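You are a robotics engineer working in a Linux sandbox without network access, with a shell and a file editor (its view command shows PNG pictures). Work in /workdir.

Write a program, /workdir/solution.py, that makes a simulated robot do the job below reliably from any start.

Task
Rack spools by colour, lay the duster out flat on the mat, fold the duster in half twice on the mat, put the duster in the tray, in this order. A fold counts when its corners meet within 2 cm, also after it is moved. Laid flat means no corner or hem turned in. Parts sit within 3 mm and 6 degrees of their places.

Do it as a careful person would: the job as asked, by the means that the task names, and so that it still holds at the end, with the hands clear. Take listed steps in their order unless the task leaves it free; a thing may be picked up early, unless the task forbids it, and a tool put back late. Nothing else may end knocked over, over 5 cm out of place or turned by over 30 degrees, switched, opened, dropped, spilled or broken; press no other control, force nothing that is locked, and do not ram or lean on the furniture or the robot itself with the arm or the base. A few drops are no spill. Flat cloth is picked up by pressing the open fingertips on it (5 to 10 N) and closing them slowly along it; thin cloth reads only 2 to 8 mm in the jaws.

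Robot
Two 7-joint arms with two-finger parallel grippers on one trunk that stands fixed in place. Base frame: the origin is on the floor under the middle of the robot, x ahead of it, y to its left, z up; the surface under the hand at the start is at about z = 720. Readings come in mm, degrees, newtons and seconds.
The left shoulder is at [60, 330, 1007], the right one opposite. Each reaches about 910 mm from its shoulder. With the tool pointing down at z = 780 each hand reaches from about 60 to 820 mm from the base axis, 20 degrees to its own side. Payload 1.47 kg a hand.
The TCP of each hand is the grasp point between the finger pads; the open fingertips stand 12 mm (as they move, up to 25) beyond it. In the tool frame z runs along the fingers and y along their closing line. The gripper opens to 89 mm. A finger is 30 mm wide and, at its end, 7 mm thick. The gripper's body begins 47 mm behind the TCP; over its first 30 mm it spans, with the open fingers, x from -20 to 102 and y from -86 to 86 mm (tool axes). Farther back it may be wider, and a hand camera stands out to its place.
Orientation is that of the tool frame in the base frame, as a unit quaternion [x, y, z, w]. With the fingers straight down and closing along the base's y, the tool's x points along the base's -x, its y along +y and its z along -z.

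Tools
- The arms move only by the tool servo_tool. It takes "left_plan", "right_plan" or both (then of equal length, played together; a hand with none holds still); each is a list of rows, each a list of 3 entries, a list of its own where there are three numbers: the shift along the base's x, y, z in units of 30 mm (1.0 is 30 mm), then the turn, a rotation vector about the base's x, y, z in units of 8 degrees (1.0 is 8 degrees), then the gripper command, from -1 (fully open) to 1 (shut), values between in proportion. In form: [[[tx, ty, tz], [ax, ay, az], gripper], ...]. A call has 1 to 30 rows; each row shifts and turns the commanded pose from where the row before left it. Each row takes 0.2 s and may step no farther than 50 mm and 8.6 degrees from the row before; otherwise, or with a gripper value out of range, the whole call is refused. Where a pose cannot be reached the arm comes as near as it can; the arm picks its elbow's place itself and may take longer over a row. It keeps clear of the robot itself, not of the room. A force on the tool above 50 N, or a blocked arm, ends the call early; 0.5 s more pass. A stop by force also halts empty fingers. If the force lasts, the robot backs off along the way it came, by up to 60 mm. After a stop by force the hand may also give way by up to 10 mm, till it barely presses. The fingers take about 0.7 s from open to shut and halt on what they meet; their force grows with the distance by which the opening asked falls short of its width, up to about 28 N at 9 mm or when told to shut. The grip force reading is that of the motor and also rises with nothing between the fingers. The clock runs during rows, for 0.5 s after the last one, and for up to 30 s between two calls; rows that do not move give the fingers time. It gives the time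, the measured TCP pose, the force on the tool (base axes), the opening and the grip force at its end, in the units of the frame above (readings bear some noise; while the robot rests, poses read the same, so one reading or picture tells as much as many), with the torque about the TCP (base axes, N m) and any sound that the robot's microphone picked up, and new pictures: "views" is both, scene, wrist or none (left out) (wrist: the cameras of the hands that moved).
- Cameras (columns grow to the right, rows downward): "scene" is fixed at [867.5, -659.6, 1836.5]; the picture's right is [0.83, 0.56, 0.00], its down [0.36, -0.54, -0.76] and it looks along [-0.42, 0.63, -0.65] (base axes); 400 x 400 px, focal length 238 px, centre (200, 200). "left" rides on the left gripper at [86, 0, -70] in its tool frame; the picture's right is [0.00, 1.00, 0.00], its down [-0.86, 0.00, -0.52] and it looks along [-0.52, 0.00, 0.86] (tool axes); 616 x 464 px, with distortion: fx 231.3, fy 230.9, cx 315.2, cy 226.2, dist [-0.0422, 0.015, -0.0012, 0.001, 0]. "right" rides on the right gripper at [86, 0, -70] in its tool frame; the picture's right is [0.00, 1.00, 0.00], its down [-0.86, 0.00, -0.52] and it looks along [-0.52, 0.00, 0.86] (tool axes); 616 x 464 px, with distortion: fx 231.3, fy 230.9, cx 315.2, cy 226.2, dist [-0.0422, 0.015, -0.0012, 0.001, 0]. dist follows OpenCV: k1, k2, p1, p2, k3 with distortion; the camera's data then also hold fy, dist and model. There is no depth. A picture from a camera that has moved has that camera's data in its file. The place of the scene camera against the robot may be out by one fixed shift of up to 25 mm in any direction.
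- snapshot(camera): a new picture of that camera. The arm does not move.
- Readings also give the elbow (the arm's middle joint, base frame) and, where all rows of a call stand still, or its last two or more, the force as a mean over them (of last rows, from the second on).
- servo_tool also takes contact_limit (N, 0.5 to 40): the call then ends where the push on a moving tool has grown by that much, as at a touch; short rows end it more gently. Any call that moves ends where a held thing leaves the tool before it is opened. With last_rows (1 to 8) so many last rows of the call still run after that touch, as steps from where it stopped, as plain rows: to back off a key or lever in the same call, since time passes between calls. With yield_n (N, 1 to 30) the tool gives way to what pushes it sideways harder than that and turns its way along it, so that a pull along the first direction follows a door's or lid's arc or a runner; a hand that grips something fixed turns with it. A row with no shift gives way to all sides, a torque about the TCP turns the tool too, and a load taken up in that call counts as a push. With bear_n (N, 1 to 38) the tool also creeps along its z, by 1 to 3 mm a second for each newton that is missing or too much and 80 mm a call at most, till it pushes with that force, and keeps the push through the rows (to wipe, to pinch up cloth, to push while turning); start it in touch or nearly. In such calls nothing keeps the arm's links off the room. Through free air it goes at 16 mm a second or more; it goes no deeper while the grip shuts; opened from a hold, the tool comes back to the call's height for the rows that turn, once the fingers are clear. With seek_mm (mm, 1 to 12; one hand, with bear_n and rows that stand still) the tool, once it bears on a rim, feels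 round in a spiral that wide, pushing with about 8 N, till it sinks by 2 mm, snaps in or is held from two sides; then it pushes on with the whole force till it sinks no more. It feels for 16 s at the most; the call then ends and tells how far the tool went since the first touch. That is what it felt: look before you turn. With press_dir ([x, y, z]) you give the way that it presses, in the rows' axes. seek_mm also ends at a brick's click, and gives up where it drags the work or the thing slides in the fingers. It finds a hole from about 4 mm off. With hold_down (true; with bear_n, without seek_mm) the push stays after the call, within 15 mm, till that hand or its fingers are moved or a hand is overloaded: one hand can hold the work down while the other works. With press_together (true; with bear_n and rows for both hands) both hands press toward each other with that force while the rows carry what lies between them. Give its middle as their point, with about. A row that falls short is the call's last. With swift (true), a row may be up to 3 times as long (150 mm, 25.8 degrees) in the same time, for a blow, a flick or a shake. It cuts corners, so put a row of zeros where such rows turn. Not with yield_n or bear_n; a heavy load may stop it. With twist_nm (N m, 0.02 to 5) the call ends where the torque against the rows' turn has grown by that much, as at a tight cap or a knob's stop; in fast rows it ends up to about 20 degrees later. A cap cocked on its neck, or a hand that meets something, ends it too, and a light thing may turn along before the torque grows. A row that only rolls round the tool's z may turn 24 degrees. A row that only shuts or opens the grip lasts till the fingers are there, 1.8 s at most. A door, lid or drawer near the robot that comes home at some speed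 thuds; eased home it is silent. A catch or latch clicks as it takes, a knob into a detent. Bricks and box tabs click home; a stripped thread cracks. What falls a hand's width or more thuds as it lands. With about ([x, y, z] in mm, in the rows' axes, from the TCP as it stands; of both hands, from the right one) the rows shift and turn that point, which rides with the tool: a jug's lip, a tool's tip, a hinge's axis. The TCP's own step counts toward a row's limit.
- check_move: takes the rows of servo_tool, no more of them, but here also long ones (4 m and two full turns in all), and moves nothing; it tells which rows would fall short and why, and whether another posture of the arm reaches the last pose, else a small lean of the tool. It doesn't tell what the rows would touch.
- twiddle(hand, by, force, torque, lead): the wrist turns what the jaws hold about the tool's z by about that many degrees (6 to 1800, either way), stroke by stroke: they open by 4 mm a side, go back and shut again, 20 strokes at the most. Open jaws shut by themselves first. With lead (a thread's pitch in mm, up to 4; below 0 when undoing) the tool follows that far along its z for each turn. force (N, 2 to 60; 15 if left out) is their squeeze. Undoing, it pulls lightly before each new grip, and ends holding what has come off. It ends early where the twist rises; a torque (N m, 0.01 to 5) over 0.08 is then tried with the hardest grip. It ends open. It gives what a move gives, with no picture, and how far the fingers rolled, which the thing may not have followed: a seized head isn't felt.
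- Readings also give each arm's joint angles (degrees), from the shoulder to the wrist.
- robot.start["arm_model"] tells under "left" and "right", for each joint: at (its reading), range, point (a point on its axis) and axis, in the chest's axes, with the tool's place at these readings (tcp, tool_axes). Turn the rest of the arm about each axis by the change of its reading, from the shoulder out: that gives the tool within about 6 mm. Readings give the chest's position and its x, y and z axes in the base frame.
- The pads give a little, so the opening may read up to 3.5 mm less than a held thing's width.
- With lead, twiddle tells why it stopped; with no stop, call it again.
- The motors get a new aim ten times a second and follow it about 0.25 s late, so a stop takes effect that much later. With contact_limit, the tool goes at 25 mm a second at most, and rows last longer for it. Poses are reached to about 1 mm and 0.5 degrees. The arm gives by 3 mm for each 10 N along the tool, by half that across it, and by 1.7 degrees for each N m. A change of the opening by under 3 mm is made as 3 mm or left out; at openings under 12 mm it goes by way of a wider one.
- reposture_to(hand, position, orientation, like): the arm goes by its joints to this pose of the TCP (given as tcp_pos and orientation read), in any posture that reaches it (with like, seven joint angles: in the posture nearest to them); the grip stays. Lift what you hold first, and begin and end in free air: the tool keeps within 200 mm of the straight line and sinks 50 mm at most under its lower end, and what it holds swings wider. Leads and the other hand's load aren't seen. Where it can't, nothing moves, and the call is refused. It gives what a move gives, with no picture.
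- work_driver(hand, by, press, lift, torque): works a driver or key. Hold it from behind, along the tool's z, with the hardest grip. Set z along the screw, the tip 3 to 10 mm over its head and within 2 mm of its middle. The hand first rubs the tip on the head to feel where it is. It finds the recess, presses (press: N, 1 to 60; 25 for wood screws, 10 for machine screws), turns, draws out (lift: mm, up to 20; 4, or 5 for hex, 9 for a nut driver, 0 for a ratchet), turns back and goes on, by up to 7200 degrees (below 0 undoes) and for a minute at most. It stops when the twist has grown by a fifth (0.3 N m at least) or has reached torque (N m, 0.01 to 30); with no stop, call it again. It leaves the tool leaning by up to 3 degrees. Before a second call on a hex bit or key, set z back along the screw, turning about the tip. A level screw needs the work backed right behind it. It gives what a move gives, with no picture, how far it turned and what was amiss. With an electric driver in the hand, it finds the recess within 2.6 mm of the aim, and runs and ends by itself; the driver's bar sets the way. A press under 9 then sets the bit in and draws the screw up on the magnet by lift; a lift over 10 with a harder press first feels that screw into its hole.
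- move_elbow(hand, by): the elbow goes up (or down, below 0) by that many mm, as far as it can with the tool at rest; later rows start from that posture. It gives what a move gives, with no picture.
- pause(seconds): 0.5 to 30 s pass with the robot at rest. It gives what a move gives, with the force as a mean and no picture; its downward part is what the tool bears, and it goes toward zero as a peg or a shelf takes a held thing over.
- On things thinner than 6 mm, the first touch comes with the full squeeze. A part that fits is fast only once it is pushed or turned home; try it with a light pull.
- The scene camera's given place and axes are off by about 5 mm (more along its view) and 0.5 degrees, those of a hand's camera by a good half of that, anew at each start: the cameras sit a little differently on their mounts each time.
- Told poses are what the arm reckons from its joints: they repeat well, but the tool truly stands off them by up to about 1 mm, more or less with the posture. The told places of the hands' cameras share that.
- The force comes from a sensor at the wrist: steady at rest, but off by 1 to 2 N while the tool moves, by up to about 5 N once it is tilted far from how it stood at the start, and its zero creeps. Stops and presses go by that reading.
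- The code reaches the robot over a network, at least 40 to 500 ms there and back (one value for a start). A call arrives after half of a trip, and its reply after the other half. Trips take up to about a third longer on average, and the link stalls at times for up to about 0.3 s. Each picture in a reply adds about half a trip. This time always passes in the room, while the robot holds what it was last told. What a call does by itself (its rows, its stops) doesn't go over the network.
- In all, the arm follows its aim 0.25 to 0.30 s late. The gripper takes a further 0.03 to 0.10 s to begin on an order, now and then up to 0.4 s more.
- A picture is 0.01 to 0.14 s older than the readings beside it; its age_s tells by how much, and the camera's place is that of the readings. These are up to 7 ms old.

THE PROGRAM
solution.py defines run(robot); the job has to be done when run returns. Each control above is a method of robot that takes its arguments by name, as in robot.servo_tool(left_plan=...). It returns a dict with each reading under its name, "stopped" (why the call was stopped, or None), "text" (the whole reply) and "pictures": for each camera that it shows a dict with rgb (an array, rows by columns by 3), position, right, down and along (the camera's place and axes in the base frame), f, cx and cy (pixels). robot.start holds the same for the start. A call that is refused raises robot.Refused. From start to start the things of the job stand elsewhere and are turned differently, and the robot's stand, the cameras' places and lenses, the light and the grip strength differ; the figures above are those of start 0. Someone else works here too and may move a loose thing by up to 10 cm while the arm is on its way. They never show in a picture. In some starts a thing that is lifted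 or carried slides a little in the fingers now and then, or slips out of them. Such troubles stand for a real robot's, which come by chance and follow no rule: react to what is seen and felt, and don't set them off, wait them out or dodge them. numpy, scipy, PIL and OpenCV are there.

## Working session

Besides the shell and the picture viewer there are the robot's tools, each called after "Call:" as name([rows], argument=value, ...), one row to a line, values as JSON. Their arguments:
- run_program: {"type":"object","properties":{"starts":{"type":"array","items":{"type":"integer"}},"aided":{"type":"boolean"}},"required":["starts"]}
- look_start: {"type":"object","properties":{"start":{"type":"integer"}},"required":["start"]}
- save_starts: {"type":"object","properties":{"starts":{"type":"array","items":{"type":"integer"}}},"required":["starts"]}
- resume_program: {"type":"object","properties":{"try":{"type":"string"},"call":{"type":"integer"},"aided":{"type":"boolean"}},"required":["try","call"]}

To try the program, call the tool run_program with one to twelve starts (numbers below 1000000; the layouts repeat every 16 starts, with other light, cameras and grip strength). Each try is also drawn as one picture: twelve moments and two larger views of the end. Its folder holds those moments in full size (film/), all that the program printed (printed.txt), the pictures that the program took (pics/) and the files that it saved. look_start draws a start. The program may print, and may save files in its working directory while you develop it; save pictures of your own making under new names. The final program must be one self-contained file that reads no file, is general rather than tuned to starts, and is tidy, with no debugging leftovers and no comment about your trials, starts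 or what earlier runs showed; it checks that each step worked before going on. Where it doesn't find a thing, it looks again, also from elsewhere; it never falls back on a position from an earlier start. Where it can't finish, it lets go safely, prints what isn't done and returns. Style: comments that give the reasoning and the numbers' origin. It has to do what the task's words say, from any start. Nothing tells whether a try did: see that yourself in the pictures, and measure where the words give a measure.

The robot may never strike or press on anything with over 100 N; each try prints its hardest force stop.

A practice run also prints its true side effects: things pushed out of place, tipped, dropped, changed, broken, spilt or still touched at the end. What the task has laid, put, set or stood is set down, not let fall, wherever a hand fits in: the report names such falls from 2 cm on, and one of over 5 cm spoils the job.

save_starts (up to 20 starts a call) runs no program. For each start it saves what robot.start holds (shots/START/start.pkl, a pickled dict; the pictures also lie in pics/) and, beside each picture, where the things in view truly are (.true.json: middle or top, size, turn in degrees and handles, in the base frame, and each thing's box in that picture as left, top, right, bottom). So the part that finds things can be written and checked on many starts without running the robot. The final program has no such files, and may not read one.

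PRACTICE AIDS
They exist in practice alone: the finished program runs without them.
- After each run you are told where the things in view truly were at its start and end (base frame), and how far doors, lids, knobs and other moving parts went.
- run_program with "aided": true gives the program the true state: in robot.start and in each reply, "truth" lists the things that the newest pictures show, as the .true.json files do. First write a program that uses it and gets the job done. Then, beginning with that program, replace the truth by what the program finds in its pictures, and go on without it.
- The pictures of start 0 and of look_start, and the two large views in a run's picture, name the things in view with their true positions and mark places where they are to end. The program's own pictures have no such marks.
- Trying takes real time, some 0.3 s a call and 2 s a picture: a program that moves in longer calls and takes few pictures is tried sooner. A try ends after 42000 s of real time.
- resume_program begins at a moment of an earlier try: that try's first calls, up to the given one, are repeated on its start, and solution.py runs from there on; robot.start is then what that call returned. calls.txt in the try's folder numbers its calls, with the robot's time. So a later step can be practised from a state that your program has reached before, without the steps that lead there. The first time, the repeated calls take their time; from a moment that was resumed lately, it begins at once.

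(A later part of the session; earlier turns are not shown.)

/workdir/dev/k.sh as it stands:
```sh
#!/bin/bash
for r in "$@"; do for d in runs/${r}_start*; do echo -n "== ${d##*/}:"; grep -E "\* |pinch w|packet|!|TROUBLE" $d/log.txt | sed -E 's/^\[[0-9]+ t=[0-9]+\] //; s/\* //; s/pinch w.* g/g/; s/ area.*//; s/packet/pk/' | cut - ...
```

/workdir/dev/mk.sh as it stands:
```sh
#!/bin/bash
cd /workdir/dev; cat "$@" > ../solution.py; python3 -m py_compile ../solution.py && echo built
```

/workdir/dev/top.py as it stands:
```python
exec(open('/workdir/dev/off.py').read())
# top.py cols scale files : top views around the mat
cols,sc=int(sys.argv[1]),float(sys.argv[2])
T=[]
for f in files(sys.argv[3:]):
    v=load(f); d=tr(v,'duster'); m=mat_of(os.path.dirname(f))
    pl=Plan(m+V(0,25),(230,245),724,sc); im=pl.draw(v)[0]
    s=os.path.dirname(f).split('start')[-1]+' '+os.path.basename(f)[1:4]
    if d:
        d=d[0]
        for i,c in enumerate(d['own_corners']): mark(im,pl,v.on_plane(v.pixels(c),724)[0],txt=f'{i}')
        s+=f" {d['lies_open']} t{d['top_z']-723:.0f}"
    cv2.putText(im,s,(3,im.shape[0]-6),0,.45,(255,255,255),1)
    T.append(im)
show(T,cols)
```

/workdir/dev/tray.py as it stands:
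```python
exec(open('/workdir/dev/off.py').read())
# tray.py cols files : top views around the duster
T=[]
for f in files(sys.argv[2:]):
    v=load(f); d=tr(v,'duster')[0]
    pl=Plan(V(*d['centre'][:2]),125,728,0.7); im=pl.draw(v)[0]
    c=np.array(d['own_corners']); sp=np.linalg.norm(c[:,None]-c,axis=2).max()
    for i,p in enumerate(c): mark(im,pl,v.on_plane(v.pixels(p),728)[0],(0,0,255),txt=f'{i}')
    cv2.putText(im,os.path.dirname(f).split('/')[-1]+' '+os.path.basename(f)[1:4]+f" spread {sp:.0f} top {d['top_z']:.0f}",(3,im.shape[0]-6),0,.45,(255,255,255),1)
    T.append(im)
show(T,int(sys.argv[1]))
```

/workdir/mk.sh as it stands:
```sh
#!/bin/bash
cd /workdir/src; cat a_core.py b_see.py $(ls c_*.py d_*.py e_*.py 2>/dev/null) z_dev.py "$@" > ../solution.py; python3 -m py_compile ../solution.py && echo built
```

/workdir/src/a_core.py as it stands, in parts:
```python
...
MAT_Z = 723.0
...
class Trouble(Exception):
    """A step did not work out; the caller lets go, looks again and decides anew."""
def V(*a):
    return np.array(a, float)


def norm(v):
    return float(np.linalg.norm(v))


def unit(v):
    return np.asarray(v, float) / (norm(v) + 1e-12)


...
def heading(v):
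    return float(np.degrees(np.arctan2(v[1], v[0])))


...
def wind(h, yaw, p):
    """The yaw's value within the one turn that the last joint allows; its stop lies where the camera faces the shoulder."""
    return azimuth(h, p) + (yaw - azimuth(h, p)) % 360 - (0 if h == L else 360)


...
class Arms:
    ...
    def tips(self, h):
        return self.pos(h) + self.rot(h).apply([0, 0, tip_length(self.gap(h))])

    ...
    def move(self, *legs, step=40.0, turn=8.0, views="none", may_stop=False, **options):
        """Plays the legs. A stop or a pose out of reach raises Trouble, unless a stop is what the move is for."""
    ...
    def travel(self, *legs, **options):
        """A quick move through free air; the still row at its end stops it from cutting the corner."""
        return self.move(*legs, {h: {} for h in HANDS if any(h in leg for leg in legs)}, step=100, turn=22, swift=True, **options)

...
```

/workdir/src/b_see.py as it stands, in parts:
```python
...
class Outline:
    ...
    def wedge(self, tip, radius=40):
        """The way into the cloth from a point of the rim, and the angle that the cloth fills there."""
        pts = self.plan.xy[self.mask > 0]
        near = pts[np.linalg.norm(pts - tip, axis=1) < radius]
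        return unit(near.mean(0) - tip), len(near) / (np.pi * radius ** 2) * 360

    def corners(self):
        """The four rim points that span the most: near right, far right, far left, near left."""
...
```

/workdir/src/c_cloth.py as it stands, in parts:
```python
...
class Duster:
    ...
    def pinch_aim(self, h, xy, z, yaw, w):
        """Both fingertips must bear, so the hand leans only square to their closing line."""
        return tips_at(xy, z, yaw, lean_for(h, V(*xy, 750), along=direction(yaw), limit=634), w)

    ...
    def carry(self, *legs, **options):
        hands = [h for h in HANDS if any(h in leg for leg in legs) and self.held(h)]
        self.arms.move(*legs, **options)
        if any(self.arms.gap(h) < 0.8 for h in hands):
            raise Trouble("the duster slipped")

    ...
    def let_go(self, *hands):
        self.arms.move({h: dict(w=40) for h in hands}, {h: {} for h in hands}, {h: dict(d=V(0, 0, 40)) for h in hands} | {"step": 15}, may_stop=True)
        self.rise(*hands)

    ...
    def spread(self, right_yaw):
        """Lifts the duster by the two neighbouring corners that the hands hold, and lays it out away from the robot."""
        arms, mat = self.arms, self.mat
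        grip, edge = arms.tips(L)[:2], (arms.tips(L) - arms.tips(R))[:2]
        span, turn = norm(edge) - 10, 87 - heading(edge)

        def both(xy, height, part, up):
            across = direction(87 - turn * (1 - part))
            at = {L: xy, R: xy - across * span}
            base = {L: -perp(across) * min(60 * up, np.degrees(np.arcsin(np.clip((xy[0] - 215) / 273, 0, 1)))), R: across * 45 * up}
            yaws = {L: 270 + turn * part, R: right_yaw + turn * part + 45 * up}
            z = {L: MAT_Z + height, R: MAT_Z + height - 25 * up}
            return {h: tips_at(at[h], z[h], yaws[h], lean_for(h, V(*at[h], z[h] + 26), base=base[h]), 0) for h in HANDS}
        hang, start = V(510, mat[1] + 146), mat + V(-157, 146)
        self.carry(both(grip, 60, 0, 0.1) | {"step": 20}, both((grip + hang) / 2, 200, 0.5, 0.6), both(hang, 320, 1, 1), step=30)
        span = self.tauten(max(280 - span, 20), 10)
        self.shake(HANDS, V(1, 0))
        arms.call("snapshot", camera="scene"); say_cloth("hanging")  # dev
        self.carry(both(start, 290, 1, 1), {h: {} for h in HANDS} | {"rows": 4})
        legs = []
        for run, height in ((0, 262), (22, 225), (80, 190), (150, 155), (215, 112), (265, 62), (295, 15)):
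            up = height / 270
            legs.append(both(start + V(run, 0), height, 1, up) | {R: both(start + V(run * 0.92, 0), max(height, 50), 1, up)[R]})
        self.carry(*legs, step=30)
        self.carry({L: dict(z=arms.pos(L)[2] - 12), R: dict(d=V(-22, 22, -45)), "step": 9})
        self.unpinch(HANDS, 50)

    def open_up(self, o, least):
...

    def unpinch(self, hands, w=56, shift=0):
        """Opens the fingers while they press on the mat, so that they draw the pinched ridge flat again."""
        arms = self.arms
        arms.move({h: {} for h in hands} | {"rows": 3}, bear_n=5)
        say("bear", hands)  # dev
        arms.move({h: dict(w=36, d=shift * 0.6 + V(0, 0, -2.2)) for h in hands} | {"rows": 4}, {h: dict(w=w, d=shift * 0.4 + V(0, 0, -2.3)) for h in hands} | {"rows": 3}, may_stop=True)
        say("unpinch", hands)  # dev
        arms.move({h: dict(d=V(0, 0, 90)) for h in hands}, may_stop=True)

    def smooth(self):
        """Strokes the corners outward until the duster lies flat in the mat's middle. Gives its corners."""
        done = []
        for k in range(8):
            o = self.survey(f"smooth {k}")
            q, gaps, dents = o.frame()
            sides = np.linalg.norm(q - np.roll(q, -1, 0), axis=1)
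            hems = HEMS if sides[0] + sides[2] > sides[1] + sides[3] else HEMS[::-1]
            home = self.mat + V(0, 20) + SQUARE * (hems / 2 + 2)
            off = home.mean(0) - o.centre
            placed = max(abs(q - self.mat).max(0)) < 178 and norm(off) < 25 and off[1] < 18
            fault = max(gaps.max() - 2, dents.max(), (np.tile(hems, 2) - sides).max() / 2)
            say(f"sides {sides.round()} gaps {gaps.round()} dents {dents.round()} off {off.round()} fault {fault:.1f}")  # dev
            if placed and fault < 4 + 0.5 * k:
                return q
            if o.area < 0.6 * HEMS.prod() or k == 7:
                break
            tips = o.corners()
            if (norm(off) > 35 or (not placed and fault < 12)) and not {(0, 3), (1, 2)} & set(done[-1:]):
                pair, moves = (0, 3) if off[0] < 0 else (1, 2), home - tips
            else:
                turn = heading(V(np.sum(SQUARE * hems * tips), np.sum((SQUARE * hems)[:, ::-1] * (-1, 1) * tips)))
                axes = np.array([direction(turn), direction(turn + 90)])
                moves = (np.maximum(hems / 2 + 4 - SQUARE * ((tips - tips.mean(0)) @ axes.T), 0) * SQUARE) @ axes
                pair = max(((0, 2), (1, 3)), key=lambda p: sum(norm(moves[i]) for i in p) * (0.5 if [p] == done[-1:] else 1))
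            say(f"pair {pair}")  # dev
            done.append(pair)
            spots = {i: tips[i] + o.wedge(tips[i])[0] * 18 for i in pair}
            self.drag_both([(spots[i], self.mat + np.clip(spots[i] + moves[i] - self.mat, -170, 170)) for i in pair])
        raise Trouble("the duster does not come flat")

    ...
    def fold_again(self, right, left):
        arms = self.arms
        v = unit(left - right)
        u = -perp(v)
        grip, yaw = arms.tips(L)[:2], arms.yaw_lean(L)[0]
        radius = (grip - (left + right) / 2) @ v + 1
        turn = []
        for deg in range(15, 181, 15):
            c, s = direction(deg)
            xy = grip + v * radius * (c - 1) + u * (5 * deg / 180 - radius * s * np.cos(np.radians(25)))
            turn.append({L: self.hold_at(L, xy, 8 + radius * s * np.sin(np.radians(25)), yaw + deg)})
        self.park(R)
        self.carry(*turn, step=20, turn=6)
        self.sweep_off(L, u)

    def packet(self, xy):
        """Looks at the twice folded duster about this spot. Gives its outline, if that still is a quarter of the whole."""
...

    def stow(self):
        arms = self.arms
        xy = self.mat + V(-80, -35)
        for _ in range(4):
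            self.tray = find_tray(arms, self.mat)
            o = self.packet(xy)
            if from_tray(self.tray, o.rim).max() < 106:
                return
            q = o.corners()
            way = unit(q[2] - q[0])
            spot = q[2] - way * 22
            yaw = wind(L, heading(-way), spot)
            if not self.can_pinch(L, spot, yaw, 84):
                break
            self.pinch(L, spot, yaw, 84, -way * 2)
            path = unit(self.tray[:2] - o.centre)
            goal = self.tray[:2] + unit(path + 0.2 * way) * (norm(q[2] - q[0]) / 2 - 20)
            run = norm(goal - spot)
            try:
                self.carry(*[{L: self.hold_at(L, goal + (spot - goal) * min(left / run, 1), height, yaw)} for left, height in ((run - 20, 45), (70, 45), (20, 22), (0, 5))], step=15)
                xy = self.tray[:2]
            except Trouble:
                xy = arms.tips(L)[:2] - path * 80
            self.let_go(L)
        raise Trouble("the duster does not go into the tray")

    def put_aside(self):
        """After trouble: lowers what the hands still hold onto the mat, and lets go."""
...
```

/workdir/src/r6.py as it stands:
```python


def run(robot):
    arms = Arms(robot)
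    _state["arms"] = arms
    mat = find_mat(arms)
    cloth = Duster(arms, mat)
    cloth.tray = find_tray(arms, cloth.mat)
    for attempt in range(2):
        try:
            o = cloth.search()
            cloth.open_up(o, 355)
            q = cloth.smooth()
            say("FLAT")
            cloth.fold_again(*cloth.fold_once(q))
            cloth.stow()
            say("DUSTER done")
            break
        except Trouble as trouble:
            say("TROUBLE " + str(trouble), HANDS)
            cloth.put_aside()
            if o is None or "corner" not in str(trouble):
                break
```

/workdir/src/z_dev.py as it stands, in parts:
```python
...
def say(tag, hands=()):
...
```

Call:
resume_program(try="072_start7", call=89, aided=true)

```text
start 7: the program ran to its end; ended at 267 s after 21 calls; force stops 0; side effects: none; picture: runs/079_start7/film.png
truly, at the start (base frame, mm): spool middle [483.0, -452.0, 746.0], turned 108.0 degrees; spool middle [353.0, -293.0, 746.0], turned 57.0 degrees; spool middle [713.0, -294.0, 746.0], turned 6.0 degrees; spool middle [509.0, -341.0, 746.0], turned 80.0 degrees; spool middle [339.0, -384.0, 746.0], turned -34.0 degrees; spool middle [633.0, -335.0, 746.0], turned -97.0 degrees; duster middle [392.0, 336.0, 736.0], its own corners [[381.0, 451.0, 721.0], [368.0, 342.0, 721.0], [392.0, 291.0, 771.0], [406.0, 389.0, 721.0]], 31% lying open; mat top [500.0, 25.0, 723.0], turned -90.0 degrees; duster tray top [630.0, 350.0, 724.0], turned -90.0 degrees; spool rack middle [505.0, -205.0, 749.0], turned -90.0 degrees; tray middle [630.0, 350.0, 731.0], turned -90.0 degrees
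truly, at the end (base frame, mm): spool middle [483.0, -452.0, 746.0], turned 108.0 degrees; spool middle [353.0, -293.0, 746.0], turned 57.0 degrees; spool middle [713.0, -294.0, 746.0], turned 6.0 degrees; spool middle [509.0, -341.0, 746.0], turned 80.0 degrees; spool middle [339.0, -384.0, 746.0], turned -34.0 degrees; spool middle [633.0, -335.0, 746.0], turned -97.0 degrees; duster middle [615.0, 359.0, 732.0], its own corners [[548.0, 301.0, 738.0], [553.0, 295.0, 726.0], [546.0, 292.0, 725.0], [541.0, 316.0, 725.0]], 24% lying open; mat top [500.0, 25.0, 723.0], turned -90.0 degrees; duster tray top [630.0, 350.0, 724.0], turned -90.0 degrees; tray middle [630.0, 350.0, 731.0], turned -90.0 degrees; spool rack middle [505.0, -205.0, 749.0], turned -90.0 degrees; magnifying glass middle [685.0, 672.0, 729.0], turned -70.0 degrees; mug middle [815.0, 642.0, 767.0], turned -50.0 degrees
```

Call:
resume_program(try="072_start0", call=88, aided=true)

```text
start 0: the program ran to its end; ended at 288 s after 21 calls; force stops 0; side effects: none; picture: runs/080_start0/film.png
truly, at the start (base frame, mm): spool middle [555.0, -374.0, 746.0], turned -101.0 degrees; spool middle [434.0, -334.0, 746.0], turned -98.0 degrees; spool middle [573.0, -455.0, 746.0], turned 7.0 degrees; spool middle [548.0, -297.0, 746.0], turned 128.0 degrees; spool middle [487.0, -427.0, 746.0], turned 179.0 degrees; spool middle [679.0, -333.0, 746.0], turned 95.0 degrees; duster middle [516.0, 349.0, 737.0], its own corners [[547.0, 467.0, 721.0], [516.0, 372.0, 720.0], [438.0, 277.0, 721.0], [550.0, 338.0, 721.0]], 26% lying open; mat top [600.0, 25.0, 723.0], turned -90.0 degrees; duster tray top [730.0, 350.0, 724.0], turned -90.0 degrees; spool rack middle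 [605.0, -205.0, 749.0], turned -90.0 degrees
truly, at the end (base frame, mm): spool middle [555.0, -374.0, 746.0], turned -101.0 degrees; spool middle [434.0, -334.0, 746.0], turned -98.0 degrees; spool middle [573.0, -455.0, 746.0], turned 7.0 degrees; spool middle [548.0, -297.0, 746.0], turned 128.0 degrees; spool middle [487.0, -427.0, 746.0], turned 179.0 degrees; spool middle [679.0, -333.0, 746.0], turned 95.0 degrees; duster middle [715.0, 358.0, 734.0], its own corners [[643.0, 291.0, 728.0], [650.0, 283.0, 730.0], [653.0, 310.0, 725.0], [649.0, 320.0, 725.0]], 25% lying open; mat top [600.0, 25.0, 723.0], turned -90.0 degrees; duster tray top [730.0, 350.0, 724.0], turned -90.0 degrees; tray middle [730.0, 350.0, 731.0], turned -90.0 degrees; spool rack middle [605.0, -205.0, 749.0], turned -90.0 degrees; magnifying glass middle [785.0, 672.0, 729.0], turned -70.0 degrees; mug middle [915.0, 642.0, 767.0], turned -50.0 degrees
```

```bash
cd /workdir; dev/k.sh 078 079 080; python3 dev/tray.py 3 075s8:99 076s7:99 077s0:99 078s8:99 079s7:99 080s0:99
```

```text
== 078_start8:pk [138. 152.] fill 0.97; g2.8; pinched 15 top36 [[-5,10,8],[-5,9,5],[-2,-3,2],[0,0,0]]; hung 55 top258 [[-22,-22,45],[-18,-19,38],[-12,-4,24],[0,0,0]]; over 55 top261 [[-22,-22,45],[-17,-19,38],[-12,-3,25],[0,0,0]]; half 21 top136 [[3,-14,15],[7,-12,8],[0,0,0],[6,-13,0]]; down 19 top41 [[2,-8,7],[7,-9,2],[0,0,0],[15,-11,1]]; unpinched 20 top36 [[2,-7,12],[5,-9,3],[0,0,0],[16,-11,3]]; pk [135. 153.] fill 0.85; 
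== 079_start7:pk [137. 152.] fill 0.98; g3.6; pinched 10 top39 [[4,7,6],[6,6,2],[4,0,1],[0,0,0]]; hung 65 top256 [[-31,-24,52],[-16,-27,39],[-5,-27,23],[0,0,0]]; over 65 top261 [[-30,-22,53],[-15,-26,40],[-4,-26,23],[0,0,0]]; half 20 top136 [[-4,8,18],[6,1,6],[0,0,0],[-6,16,0]]; down 24 top45 [[3,11,7],[8,4,1],[0,0,0],[-1,24,0]]; unpinched 25 top30 [[2,9,13],[7,3,1],[0,0,0],[-5,24,0]]; pk [145. 152.] fill 0.87; 
== 080_start0:pk [140. 152.] fill 0.98; g3.1; pinched 12 top46 [[-6,6,7],[-3,4,7],[-2,-4,1],[0,0,0]]; hung 73 top253 [[-46,-46,34],[-23,-34,15],[-5,-12,6],[0,0,0]]; over 75 top255 [[-47,-47,34],[-23,-41,16],[-5,-19,6],[0,0,0]]; half 36 top130 [[-15,-25,1],[-4,-36,4],[0,-12,1],[0,0,0]]; down 36 top36 [[-12,-19,4],[-4,-26,5],[0,0,0],[-2,10,0]]; unpinched 37 top43 [[-10,-19,3],[-3,-27,5],[0,0,0],[-4,10,0]]; pk [156. 157.] fill 0.82; 
```

View /workdir/dev/v/a.png

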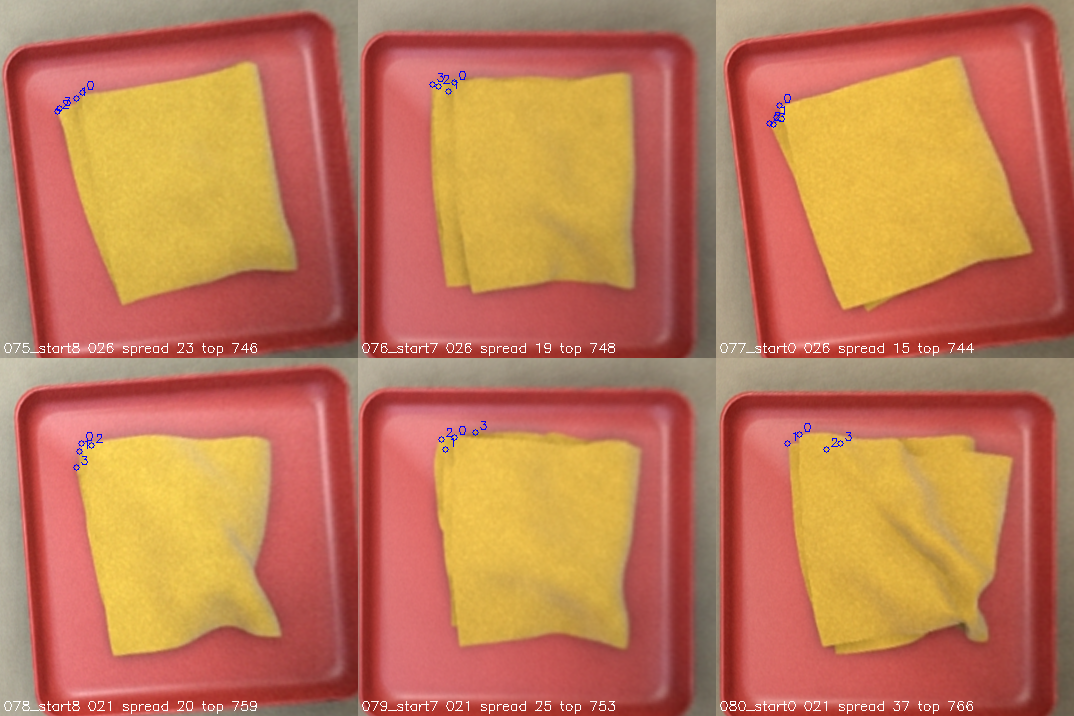

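```bash
cd /workdir; python3 dev/top.py 4 1.35 072s0:67r 072s1:62r 072s2:66r 072s3:63r 072s5:60r 072s6:68r 072s7:68r 072s8:62r 072s10:67r 072s13:61r 072s14:67r 072s4:109r
```

```text
(no output)
```

View /workdir/dev/v/a.png

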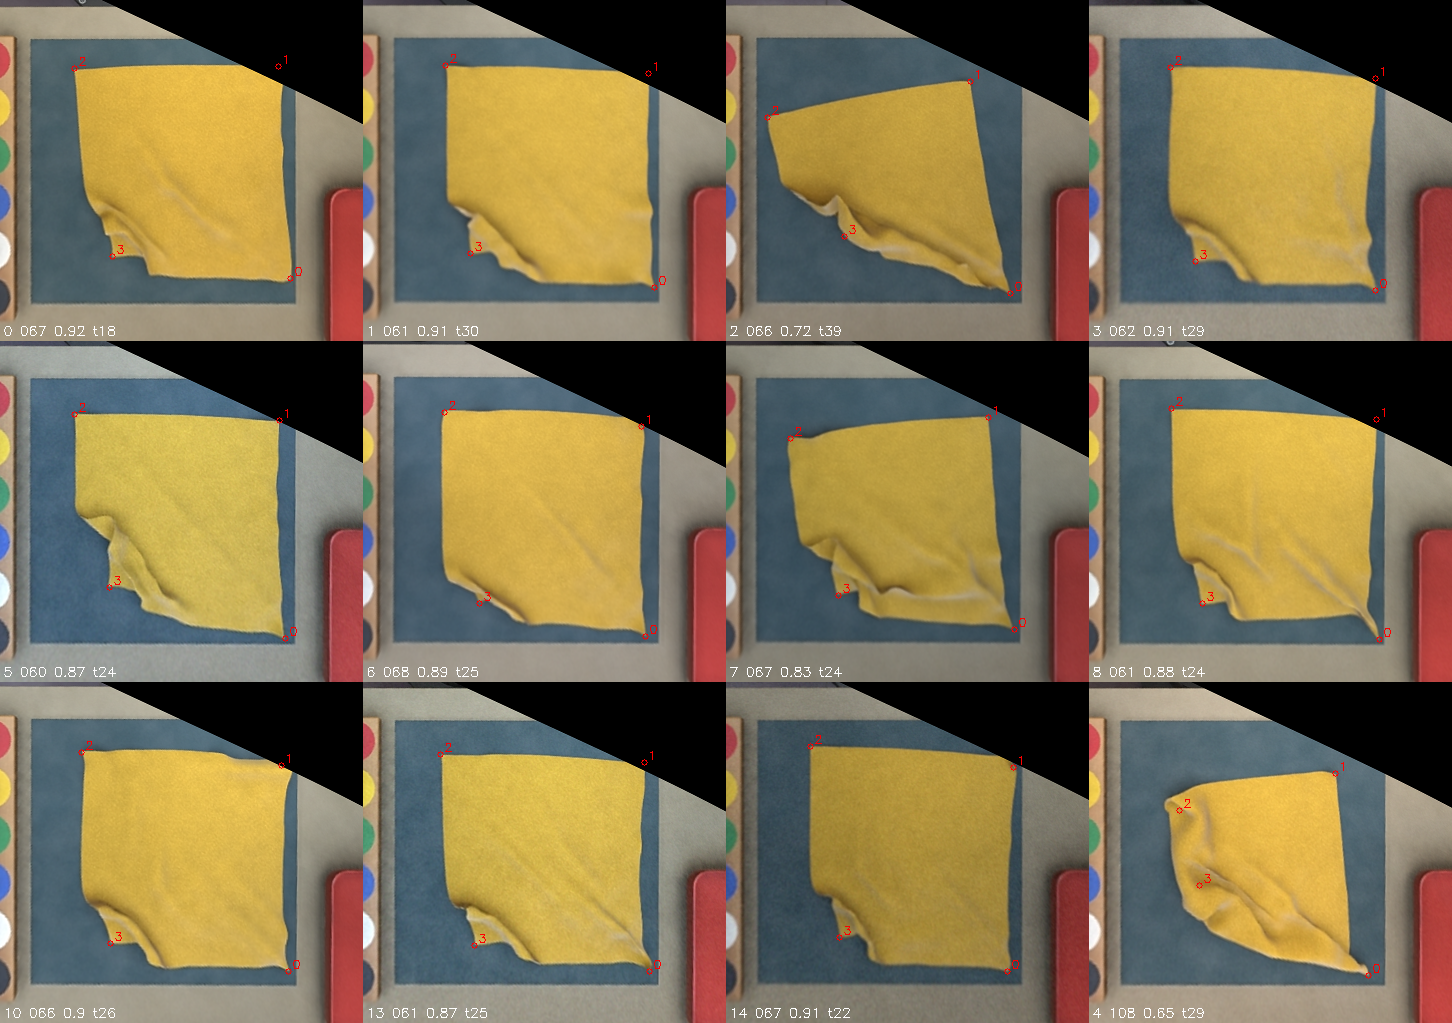

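```bash
cd /workdir && python3 - <<'P'
f='src/c_cloth.py'; s=open(f).read()
def rep(a,b):
    global s
    assert s.count(a)==1,(a,s.count(a)); s=s.replace(a,b)
rep("        self.unpinch(HANDS, 50)\n","        self.unpinch({L: V(0, 0, 0), R: V(36, -36, 0)}, 5)\n")
old=s[s.index("    def unpinch("):s.index("    def smooth(")]
s=s.replace(old,'''    def unpinch(self, shifts, force):
        """Opens the fingers while they press down, so that they draw the pinched ridge flat again. shifts: hand -> its way meanwhile."""
        arms = self.arms
        arms.move({h: {} for h in shifts} | {"rows": 3}, bear_n=force)
        say("bear", shifts)  # dev
        arms.move({h: dict(w=36, d=d * 0.35 + V(0, 0, -2.2)) for h, d in shifts.items()} | {"rows": 4},
                  {h: dict(w=50, d=d * 0.65 + V(0, 0, -2.3)) for h, d in shifts.items()} | {"rows": 3, "step": 6}, may_stop=True)
        say("unpinch", shifts)  # dev
        arms.move({h: dict(d=V(0, 0, 90)) for h in shifts}, may_stop=True)

''')
rep("if placed and fault < 4 + 0.5 * k:","if placed and fault < min(4 + 0.5 * k, 5):")
rep('''            if (norm(off) > 35 or (not placed and fault < 12)) and not {(0, 3), (1, 2)} & set(done[-1:]):
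                pair, moves = (0, 3) if off[0] < 0 else (1, 2), home - tips
''','''            if (norm(off) > 35 or (not placed and fault < 12)) and set(done[-2:]) != {(0, 3), (1, 2)}:
                pair, moves = next(p for p in ((0, 3), (1, 2))[::1 if off[0] < 0 else -1] if [p] != done[-1:]), home - tips
''')
rep("spots = {i: tips[i] + o.wedge(tips[i])[0] * 18 for i in pair}","spots = {i: tips[i] + o.wedge(tips[i], 26)[0] * 15 for i in pair}")
rep("radius = (grip - (left + right) / 2) @ v + 1","radius = (grip - (left + right) / 2) @ v + 5")
old=s[s.index("            path = unit(self.tray[:2] - o.centre)"):s.index('        raise Trouble("the duster does not go into the tray")')]
s=s.replace(old,'''            path = unit(self.tray[:2] - o.centre)
            goal = self.tray[:2] + unit(path + 0.2 * way) * (norm(q[2] - q[0]) / 2 - 22)
            run = norm(goal - spot)
            try:
                self.carry(*[{L: self.pinch_aim(L, goal + (spot - goal) * min(left / run, 1), MAT_Z + height, yaw, 0)}
                             for left, height in ((run - 20, 45), (70, 45), (20, 22), (0, 5))], step=15)
                xy = self.tray[:2]
                self.unpinch({L: V(0, 0, 0)}, 3)
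            except Trouble:
                xy = arms.tips(L)[:2] - path * 80
                self.let_go(L)
''')
rep('''    def stow(self):''','''    def pat(self, xy, yaw):
        """Presses a tip down that the pinch has left curled up."""
        self.arms.travel({L: self.pinch_aim(L, xy, MAT_Z + 70, yaw, 0)})
        self.arms.move({L: self.pinch_aim(L, xy, MAT_Z + 10, yaw, 0)}, step=10)
        self.arms.move({L: {}, "rows": 8}, bear_n=8)
        self.arms.move({L: dict(d=V(0, 0, 90))})

    def stow(self):''')
open(f,'w').write(s)
s=open('src/r6.py').read()
s=s.replace('''            say("DUSTER done")
''','''            say("DUSTER done")
            o = cloth.packet(cloth.tray[:2])
            q = o.corners()
            way = unit(q[2] - q[0])
            cloth.pat(q[0] + way * 14, wind(L, heading(-way), q[0]))
            cloth.packet(cloth.tray[:2])
''')
open('src/r6.py','w').write(s)
P
./mk.sh r6.py; cp src/c_cloth.py dev/c_cloth_081.py
```

```text
built
```

Call:
run_program(starts=[0,1,2,3,5,6,8,9,10,11,12,14], aided=true)

```text
start 0: the program ran to its end; ended at 313 s after 112 calls; force stops 0; side effects: none; picture: runs/081_start0/film.png
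truly, at the start (base frame, mm): spool middle [555.0, -374.0, 746.0], turned -101.0 degrees; spool middle [434.0, -334.0, 746.0], turned -98.0 degrees; spool middle [573.0, -455.0, 746.0], turned 7.0 degrees; spool middle [548.0, -297.0, 746.0], turned 128.0 degrees; spool middle [487.0, -427.0, 746.0], turned 179.0 degrees; spool middle [679.0, -333.0, 746.0], turned 95.0 degrees; duster middle [516.0, 349.0, 737.0], its own corners [[547.0, 467.0, 721.0], [516.0, 372.0, 720.0], [438.0, 277.0, 721.0], [550.0, 338.0, 721.0]], 26% lying open; mat top [600.0, 25.0, 723.0], turned -90.0 degrees; duster tray top [730.0, 350.0, 724.0], turned -90.0 degrees; spool rack middle [605.0, -205.0, 749.0], turned -90.0 degrees
truly, at the end (base frame, mm): spool middle [555.0, -374.0, 746.0], turned -101.0 degrees; spool middle [434.0, -334.0, 746.0], turned -98.0 degrees; spool middle [573.0, -455.0, 746.0], turned 7.0 degrees; spool middle [548.0, -297.0, 746.0], turned 128.0 degrees; spool middle [487.0, -427.0, 746.0], turned 179.0 degrees; spool middle [679.0, -333.0, 746.0], turned 95.0 degrees; duster middle [719.0, 356.0, 728.0], its own corners [[664.0, 284.0, 729.0], [667.0, 276.0, 731.0], [657.0, 281.0, 725.0], [658.0, 285.0, 725.0]], 26% lying open; mat top [600.0, 25.0, 723.0], turned -90.0 degrees; duster tray top [730.0, 350.0, 724.0], turned -90.0 degrees; tray middle [730.0, 350.0, 731.0], turned -90.0 degrees; spool rack middle [605.0, -205.0, 749.0], turned -90.0 degrees; magnifying glass middle [785.0, 672.0, 729.0], turned -70.0 degrees; mug middle [915.0, 642.0, 767.0], turned -50.0 degrees

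start 1: the program ran to its end; ended at 248 s after 100 calls; force stops 0; side effects: none; picture: runs/081_start1/film.png
truly, at the start (base frame, mm): spool middle [497.0, -447.0, 746.0], turned 165.0 degrees; spool middle [385.0, -355.0, 746.0], turned -16.0 degrees; spool middle [783.0, -370.0, 746.0], turned -13.0 degrees; spool middle [495.0, -372.0, 746.0], turned -16.0 degrees; spool middle [385.0, -494.0, 746.0], turned 31.0 degrees; spool middle [656.0, -367.0, 746.0], turned 25.0 degrees; duster middle [410.0, 348.0, 737.0], its own corners [[468.0, 441.0, 721.0], [402.0, 365.0, 721.0], [420.0, 306.0, 767.0], [471.0, 401.0, 721.0]], 31% lying open; mat top [550.0, -25.0, 723.0], turned -90.0 degrees; duster tray top [680.0, 300.0, 724.0], turned -90.0 degrees; spool rack middle [555.0, -255.0, 749.0], turned -90.0 degrees; tray middle [680.0, 300.0, 731.0], turned -90.0 degrees
truly, at the end (base frame, mm): spool middle [497.0, -447.0, 746.0], turned 165.0 degrees; spool middle [385.0, -355.0, 746.0], turned -16.0 degrees; spool middle [783.0, -370.0, 746.0], turned -13.0 degrees; spool middle [495.0, -372.0, 746.0], turned -16.0 degrees; spool middle [385.0, -494.0, 746.0], turned 31.0 degrees; spool middle [656.0, -367.0, 746.0], turned 25.0 degrees; duster middle [573.0, -11.0, 725.0], its own corners [[695.0, 137.0, 728.0], [437.0, 123.0, 724.0], [436.0, -154.0, 725.0], [725.0, -134.0, 725.0]], 94% lying open; mat top [550.0, -25.0, 723.0], turned -90.0 degrees; duster tray top [680.0, 300.0, 724.0], turned -90.0 degrees; spool rack middle [555.0, -255.0, 749.0], turned -90.0 degrees; tray middle [680.0, 300.0, 731.0], turned -90.0 degrees

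start 2: the program ran to its end; ended at 290 s after 99 calls; force stops 0; side effects: none; picture: runs/081_start2/film.png
truly, at the start (base frame, mm): spool middle [562.0, -565.0, 746.0], turned 124.0 degrees; spool middle [540.0, -404.0, 746.0], turned 77.0 degrees; spool middle [751.0, -514.0, 746.0], turned 25.0 degrees; spool middle [634.0, -402.0, 746.0], turned 117.0 degrees; spool middle [551.0, -484.0, 746.0], turned 31.0 degrees; spool middle [758.0, -404.0, 746.0], turned -158.0 degrees; duster middle [507.0, 302.0, 739.0], its own corners [[547.0, 394.0, 721.0], [494.0, 308.0, 721.0], [549.0, 285.0, 727.0], [549.0, 359.0, 721.0]], 28% lying open; mat top [650.0, -75.0, 723.0], turned -90.0 degrees; duster tray top [780.0, 250.0, 724.0], turned -90.0 degrees
truly, at the end (base frame, mm): spool middle [562.0, -565.0, 746.0], turned 124.0 degrees; spool middle [540.0, -404.0, 746.0], turned 77.0 degrees; spool middle [751.0, -514.0, 746.0], turned 25.0 degrees; spool middle [634.0, -402.0, 746.0], turned 117.0 degrees; spool middle [551.0, -484.0, 746.0], turned 31.0 degrees; spool middle [758.0, -404.0, 746.0], turned -158.0 degrees; duster middle [765.0, 255.0, 731.0], its own corners [[715.0, 170.0, 730.0], [721.0, 166.0, 725.0], [715.0, 181.0, 725.0], [705.0, 190.0, 725.0]], 25% lying open; mat top [650.0, -75.0, 723.0], turned -90.0 degrees; duster tray top [781.0, 248.0, 724.0], turned -91.0 degrees; tray middle [781.0, 248.0, 731.0], turned -91.0 degrees; spool rack middle [655.0, -305.0, 749.0], turned -90.0 degrees; magnifying glass middle [835.0, 572.0, 729.0], turned -70.0 degrees; mug middle [965.0, 542.0, 767.0], turned -50.0 degrees

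start 3: the program ran to its end; ended at 286 s after 108 calls; force stops 0; side effects: none; picture: runs/081_start3/film.png
truly, at the start (base frame, mm): spool middle [563.0, -403.0, 746.0], turned -93.0 degrees; spool middle [347.0, -368.0, 746.0], turned 15.0 degrees; spool middle [748.0, -323.0, 746.0], turned -6.0 degrees; spool middle [472.0, -347.0, 746.0], turned -165.0 degrees; spool middle [420.0, -489.0, 746.0], turned -128.0 degrees; spool middle [665.0, -339.0, 746.0], turned 116.0 degrees; duster middle [406.0, 361.0, 737.0], its own corners [[440.0, 469.0, 721.0], [406.0, 383.0, 720.0], [395.0, 326.0, 755.0], [460.0, 416.0, 721.0]], 24% lying open; mat top [500.0, -25.0, 723.0], turned -90.0 degrees; duster tray top [630.0, 300.0, 724.0], turned -90.0 degrees; tray middle [630.0, 300.0, 731.0], turned -90.0 degrees; blue shorts middle [504.0, -798.0, 740.0], its own corners (two of the hem, then the upper outer ends) [[566.0, -874.0, 751.0], [466.0, -805.0, 721.0], [569.0, -786.0, 722.0], [542.0, -893.0, 730.0]], the middle of its top edge [614.0, -854.0, 723.0], 25% lying open
truly, at the end (base frame, mm): spool middle [563.0, -403.0, 746.0], turned -93.0 degrees; spool middle [347.0, -368.0, 746.0], turned 15.0 degrees; spool middle [748.0, -323.0, 746.0], turned -6.0 degrees; spool middle [472.0, -347.0, 746.0], turned -165.0 degrees; spool middle [420.0, -489.0, 746.0], turned -128.0 degrees; spool middle [665.0, -339.0, 746.0], turned 116.0 degrees; duster middle [612.0, 310.0, 729.0], its own corners [[553.0, 233.0, 731.0], [553.0, 236.0, 729.0], [547.0, 238.0, 725.0], [545.0, 244.0, 725.0]], 25% lying open; mat top [500.0, -25.0, 723.0], turned -90.0 degrees; duster tray top [630.0, 300.0, 724.0], turned -90.0 degrees; tray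 middle [630.0, 300.0, 731.0], turned -90.0 degrees; spool rack middle [505.0, -255.0, 749.0], turned -90.0 degrees; magnifying glass middle [685.0, 622.0, 729.0], turned -70.0 degrees; mug middle [815.0, 592.0, 767.0], turned -50.0 degrees

start 5: the program ran to its end; ended at 248 s after 102 calls; force stops 0; side effects: none; picture: runs/081_start5/film.png
truly, at the start (base frame, mm): spool middle [522.0, -315.0, 746.0], turned -111.0 degrees; spool middle [424.0, -279.0, 746.0], turned -122.0 degrees; spool middle [685.0, -358.0, 746.0], turned -49.0 degrees; spool middle [543.0, -240.0, 746.0], turned 153.0 degrees; spool middle [435.0, -370.0, 746.0], turned -135.0 degrees; spool middle [701.0, -268.0, 746.0], turned 61.0 degrees; duster middle [481.0, 428.0, 734.0], its own corners [[506.0, 545.0, 721.0], [475.0, 458.0, 720.0], [448.0, 404.0, 741.0], [557.0, 490.0, 721.0]], 31% lying open; mat top [600.0, 75.0, 723.0], turned -90.0 degrees; duster tray top [730.0, 400.0, 724.0], turned -90.0 degrees; spool rack middle [605.0, -155.0, 749.0], turned -90.0 degrees
truly, at the end (base frame, mm): spool middle [522.0, -315.0, 746.0], turned -111.0 degrees; spool middle [424.0, -279.0, 746.0], turned -122.0 degrees; spool middle [685.0, -358.0, 746.0], turned -49.0 degrees; spool middle [543.0, -240.0, 746.0], turned 153.0 degrees; spool middle [435.0, -370.0, 746.0], turned -135.0 degrees; spool middle [701.0, -268.0, 746.0], turned 61.0 degrees; duster middle [642.0, 87.0, 724.0], its own corners [[771.0, 231.0, 724.0], [477.0, 211.0, 724.0], [521.0, -60.0, 724.0], [800.0, -15.0, 722.0]], 94% lying open; mat top [600.0, 75.0, 723.0], turned -90.0 degrees; duster tray top [730.0, 400.0, 724.0], turned -90.0 degrees; spool rack middle [605.0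, -155.0, 749.0], turned -90.0 degrees; tray middle [730.0, 400.0, 731.0], turned -90.0 degrees

start 6: the program ran to its end; ended at 147 s after 54 calls; force stops 1, the hardest at 63 N; side effects: none; picture: runs/081_start6/film.png
truly, at the start (base frame, mm): spool middle [538.0, -297.0, 746.0], turned 76.0 degrees; spool middle [386.0, -131.0, 746.0], turned 117.0 degrees; spool middle [701.0, -138.0, 746.0], turned -4.0 degrees; spool middle [538.0, -93.0, 746.0], turned -4.0 degrees; spool middle [434.0, -238.0, 746.0], turned 172.0 degrees; spool middle [615.0, -104.0, 746.0], turned -5.0 degrees; duster middle [411.0, 517.0, 736.0], its own corners [[448.0, 635.0, 721.0], [405.0, 545.0, 721.0], [372.0, 500.0, 722.0], [468.0, 520.0, 721.0]], 27% lying open; mat top [550.0, 225.0, 723.0], turned -90.0 degrees; duster tray top [680.0, 550.0, 724.0], turned -90.0 degrees; spool rack middle [555.0, -5.0, 749.0], turned -90.0 degrees; tray middle [680.0, 550.0, 731.0], turned -90.0 degrees
truly, at the end (base frame, mm): spool middle [538.0, -297.0, 746.0], turned 76.0 degrees; spool middle [386.0, -131.0, 746.0], turned 117.0 degrees; spool middle [701.0, -138.0, 746.0], turned -4.0 degrees; spool middle [538.0, -93.0, 746.0], turned -4.0 degrees; spool middle [434.0, -238.0, 746.0], turned 172.0 degrees; spool middle [615.0, -104.0, 746.0], turned -5.0 degrees; duster middle [470.0, 272.0, 726.0], its own corners [[382.0, 464.0, 721.0], [589.0, 255.0, 732.0], [426.0, 66.0, 724.0], [580.0, 302.0, 740.0]], 50% lying open; duster tray top [680.0, 550.0, 724.0], turned -90.0 degrees; tray middle [680.0, 550.0, 731.0], turned -90.0 degrees; spool rack middle [555.0, -5.0, 749.0], turned -90.0 degrees

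start 8: the program ran to its end; ended at 343 s after 139 calls; force stops 0; side effects: none; picture: runs/081_start8/film.png
truly, at the start (base frame, mm): spool middle [644.0, -417.0, 746.0], turned -157.0 degrees; spool middle [454.0, -283.0, 746.0], turned 86.0 degrees; spool middle [756.0, -411.0, 746.0], turned -52.0 degrees; spool middle [586.0, -322.0, 746.0], turned -12.0 degrees; spool middle [454.0, -362.0, 746.0], turned -89.0 degrees; spool middle [745.0, -305.0, 746.0], turned 12.0 degrees; duster middle [458.0, 367.0, 737.0], its own corners [[512.0, 455.0, 721.0], [474.0, 385.0, 721.0], [469.0, 346.0, 742.0], [512.0, 395.0, 721.0]], 29% lying open; mat top [600.0, 25.0, 723.0], turned -90.0 degrees; duster tray top [730.0, 350.0, 724.0], turned -90.0 degrees; spool rack middle [605.0, -205.0, 749.0], turned -90.0 degrees; tray middle [730.0, 350.0, 731.0], turned -90.0 degrees
truly, at the end (base frame, mm): spool middle [644.0, -417.0, 746.0], turned -157.0 degrees; spool middle [454.0, -283.0, 746.0], turned 86.0 degrees; spool middle [756.0, -411.0, 746.0], turned -52.0 degrees; spool middle [586.0, -322.0, 746.0], turned -12.0 degrees; spool middle [454.0, -362.0, 746.0], turned -89.0 degrees; spool middle [745.0, -305.0, 746.0], turned 12.0 degrees; duster middle [632.0, 44.0, 725.0], its own corners [[486.0, -96.0, 726.0], [773.0, -81.0, 731.0], [776.0, 183.0, 724.0], [481.0, 180.0, 724.0]], 98% lying open; mat top [600.0, 25.0, 723.0], turned -90.0 degrees; duster tray top [730.0, 350.0, 724.0], turned -90.0 degrees; spool rack middle [605.0, -205.0, 749.0], turned -90.0 degrees; tray middle [730.0, 350.0, 731.0], turned -90.0 degrees

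start 9: the program ran to its end; ended at 234 s after 82 calls; force stops 0; side effects: none; picture: runs/081_start9/film.png
truly, at the start (base frame, mm): spool middle [570.0, -417.0, 746.0], turned -19.0 degrees; spool middle [474.0, -346.0, 746.0], turned -55.0 degrees; spool middle [717.0, -467.0, 746.0], turned -45.0 degrees; spool middle [600.0, -326.0, 746.0], turned -2.0 degrees; spool middle [454.0, -445.0, 746.0], turned 10.0 degrees; spool middle [667.0, -346.0, 746.0], turned 19.0 degrees; duster middle [468.0, 258.0, 735.0], its own corners [[476.0, 380.0, 721.0], [443.0, 270.0, 721.0], [436.0, 210.0, 731.0], [517.0, 299.0, 721.0]], 33% lying open; mat top [600.0, -25.0, 723.0], turned -90.0 degrees; duster tray top [730.0, 300.0, 724.0], turned -90.0 degrees; blue shorts middle [604.0, -798.0, 740.0], its own corners (two of the hem, then the upper outer ends) [[666.0, -874.0, 751.0], [566.0, -805.0, 721.0], [669.0, -786.0, 722.0], [642.0, -893.0, 730.0]], the middle of its top edge [714.0, -854.0, 723.0], 25% lying open; tray middle [730.0, 300.0, 731.0], turned -90.0 degrees
truly, at the end (base frame, mm): spool middle [570.0, -417.0, 746.0], turned -19.0 degrees; spool middle [474.0, -346.0, 746.0], turned -55.0 degrees; spool middle [717.0, -467.0, 746.0], turned -45.0 degrees; spool middle [600.0, -326.0, 746.0], turned -2.0 degrees; spool middle [454.0, -445.0, 746.0], turned 10.0 degrees; spool middle [667.0, -346.0, 746.0], turned 19.0 degrees; duster middle [536.0, -72.0, 727.0], its own corners [[468.0, -143.0, 726.0], [469.0, -135.0, 724.0], [467.0, -132.0, 724.0], [466.0, -128.0, 724.0]], 26% lying open; mat top [600.0, -25.0, 723.0], turned -90.0 degrees; duster tray top [730.0, 300.0, 724.0], turned -90.0 degrees; spool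 rack middle [605.0, -255.0, 749.0], turned -90.0 degrees; tray middle [730.0, 300.0, 731.0], turned -90.0 degrees

start 10: the program ran to its end; ended at 260 s after 109 calls; force stops 0; side effects: none; picture: runs/081_start10/film.png
truly, at the start (base frame, mm): spool middle [609.0, -655.0, 746.0], turned 136.0 degrees; spool middle [555.0, -522.0, 746.0], turned 24.0 degrees; spool middle [749.0, -522.0, 746.0], turned -54.0 degrees; spool middle [621.0, -441.0, 746.0], turned -47.0 degrees; spool middle [431.0, -492.0, 746.0], turned 68.0 degrees; spool middle [746.0, -436.0, 746.0], turned -6.0 degrees; duster middle [477.0, 170.0, 737.0], its own corners [[490.0, 282.0, 721.0], [451.0, 180.0, 721.0], [462.0, 145.0, 766.0], [538.0, 214.0, 721.0]], 27% lying open; mat top [600.0, -125.0, 723.0], turned -90.0 degrees; duster tray top [730.0, 200.0, 724.0], turned -90.0 degrees; spool rack middle [605.0, -355.0, 749.0], turned -90.0 degrees; tray middle [730.0, 200.0, 731.0], turned -90.0 degrees
truly, at the end (base frame, mm): spool middle [609.0, -655.0, 746.0], turned 136.0 degrees; spool middle [555.0, -522.0, 746.0], turned 24.0 degrees; spool middle [749.0, -522.0, 746.0], turned -54.0 degrees; spool middle [621.0, -441.0, 746.0], turned -47.0 degrees; spool middle [431.0, -492.0, 746.0], turned 68.0 degrees; spool middle [746.0, -436.0, 746.0], turned -6.0 degrees; duster middle [598.0, -114.0, 725.0], its own corners [[749.0, 22.0, 728.0], [477.0, -1.0, 724.0], [447.0, -247.0, 725.0], [741.0, -253.0, 724.0]], 96% lying open; mat top [600.0, -125.0, 723.0], turned -90.0 degrees; duster tray top [730.0, 200.0, 724.0], turned -90.0 degrees; spool rack middle [605.0, -355.0, 749.0], turned -90.0 degrees; tray middle [730.0, 200.0, 731.0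], turned -90.0 degrees

start 11: the program ran to its end; ended at 169 s after 58 calls; force stops 0; side effects: none; picture: runs/081_start11/film.png
truly, at the start (base frame, mm): spool middle [610.0, -389.0, 746.0], turned -89.0 degrees; spool middle [414.0, -291.0, 746.0], turned -18.0 degrees; spool middle [787.0, -328.0, 746.0], turned 146.0 degrees; spool middle [569.0, -296.0, 746.0], turned -144.0 degrees; spool middle [489.0, -465.0, 746.0], turned -87.0 degrees; spool middle [681.0, -312.0, 746.0], turned 56.0 degrees; duster middle [410.0, 350.0, 736.0], its own corners [[454.0, 450.0, 721.0], [416.0, 365.0, 721.0], [423.0, 323.0, 723.0], [474.0, 393.0, 722.0]], 30% lying open; mat top [550.0, 25.0, 723.0], turned -90.0 degrees; duster tray top [680.0, 350.0, 724.0], turned -90.0 degrees; blue shorts middle [554.0, -748.0, 740.0], its own corners (two of the hem, then the upper outer ends) [[616.0, -824.0, 751.0], [516.0, -755.0, 721.0], [619.0, -736.0, 722.0], [592.0, -843.0, 730.0]], the middle of its top edge [664.0, -804.0, 723.0], 25% lying open; tray middle [680.0, 350.0, 731.0], turned -90.0 degrees
truly, at the end (base frame, mm): spool middle [610.0, -389.0, 746.0], turned -89.0 degrees; spool middle [414.0, -291.0, 746.0], turned -18.0 degrees; spool middle [787.0, -328.0, 746.0], turned 146.0 degrees; spool middle [569.0, -296.0, 746.0], turned -144.0 degrees; spool middle [489.0, -465.0, 746.0], turned -87.0 degrees; spool middle [681.0, -312.0, 746.0], turned 56.0 degrees; duster middle [491.0, -45.0, 739.0], its own corners [[549.0, -64.0, 724.0], [509.0, -88.0, 739.0], [491.0, -150.0, 724.0], [467.0, 21.0, 724.0]], 22% lying open; duster tray top [680.0, 350.0, 724.0], turned -90.0 degrees; spool rack middle [555.0, -205.0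, 749.0], turned -90.0 degrees

start 12: the program ran to its end; ended at 257 s after 110 calls; force stops 0; side effects: none; picture: runs/081_start12/film.png
truly, at the start (base frame, mm): spool middle [524.0, -502.0, 746.0], turned 170.0 degrees; spool middle [422.0, -362.0, 746.0], turned 12.0 degrees; spool middle [653.0, -490.0, 746.0], turned 109.0 degrees; spool middle [504.0, -366.0, 746.0], turned -61.0 degrees; spool middle [428.0, -486.0, 746.0], turned 125.0 degrees; spool middle [584.0, -378.0, 746.0], turned 11.0 degrees; duster middle [454.0, 280.0, 735.0], its own corners [[513.0, 380.0, 721.0], [459.0, 303.0, 721.0], [409.0, 265.0, 746.0], [532.0, 311.0, 721.0]], 30% lying open; mat top [600.0, -25.0, 723.0], turned -90.0 degrees; duster tray top [730.0, 300.0, 724.0], turned -90.0 degrees; tray middle [730.0, 300.0, 731.0], turned -90.0 degrees; spool rack middle [605.0, -255.0, 749.0], turned -90.0 degrees
truly, at the end (base frame, mm): spool middle [524.0, -502.0, 746.0], turned 170.0 degrees; spool middle [422.0, -362.0, 746.0], turned 12.0 degrees; spool middle [653.0, -490.0, 746.0], turned 109.0 degrees; spool middle [504.0, -366.0, 746.0], turned -61.0 degrees; spool middle [428.0, -486.0, 746.0], turned 125.0 degrees; spool middle [584.0, -378.0, 746.0], turned 11.0 degrees; duster middle [621.0, 1.0, 724.0], its own corners [[767.0, 141.0, 724.0], [752.0, -155.0, 724.0], [474.0, -138.0, 724.0], [508.0, 138.0, 724.0]], 100% lying open; mat top [600.0, -25.0, 723.0], turned -90.0 degrees; duster tray top [730.0, 300.0, 724.0], turned -90.0 degrees; spool rack middle [605.0, -255.0, 749.0], turned -90.0 degrees; tray middle [730.0, 300.0, 731.0], turned -90.0 degrees

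start 14: the program ran to its end; ended at 287 s after 96 calls; force stops 0; side effects: none; picture: runs/081_start14/film.png
truly, at the start (base frame, mm): spool middle [627.0, -548.0, 746.0], turned 79.0 degrees; spool middle [446.0, -415.0, 746.0], turned 162.0 degrees; spool middle [702.0, -487.0, 746.0], turned 165.0 degrees; spool middle [541.0, -431.0, 746.0], turned -19.0 degrees; spool middle [522.0, -529.0, 746.0], turned -68.0 degrees; spool middle [669.0, -396.0, 746.0], turned 56.0 degrees; duster middle [467.0, 296.0, 738.0], its own corners [[511.0, 394.0, 721.0], [449.0, 295.0, 721.0], [495.0, 272.0, 721.0], [494.0, 350.0, 722.0]], 27% lying open; mat top [600.0, -75.0, 723.0], turned -90.0 degrees; duster tray top [730.0, 250.0, 724.0], turned -90.0 degrees; spool rack middle [605.0, -305.0, 749.0], turned -90.0 degrees
truly, at the end (base frame, mm): spool middle [627.0, -548.0, 746.0], turned 79.0 degrees; spool middle [446.0, -415.0, 746.0], turned 162.0 degrees; spool middle [702.0, -487.0, 746.0], turned 165.0 degrees; spool middle [541.0, -431.0, 746.0], turned -19.0 degrees; spool middle [522.0, -529.0, 746.0], turned -68.0 degrees; spool middle [669.0, -396.0, 746.0], turned 56.0 degrees; duster middle [473.0, -10.0, 731.0], its own corners [[447.0, -218.0, 731.0], [557.0, 30.0, 732.0], [466.0, 117.0, 728.0], [596.0, -12.0, 724.0]], 41% lying open; mat top [600.0, -75.0, 723.0], turned -90.0 degrees; duster tray top [730.0, 250.0, 724.0], turned -90.0 degrees; spool rack middle [605.0, -305.0, 749.0], turned -90.0 degrees; tray middle [730.0, 250.0, 731.0], turned -90.0 degrees
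```

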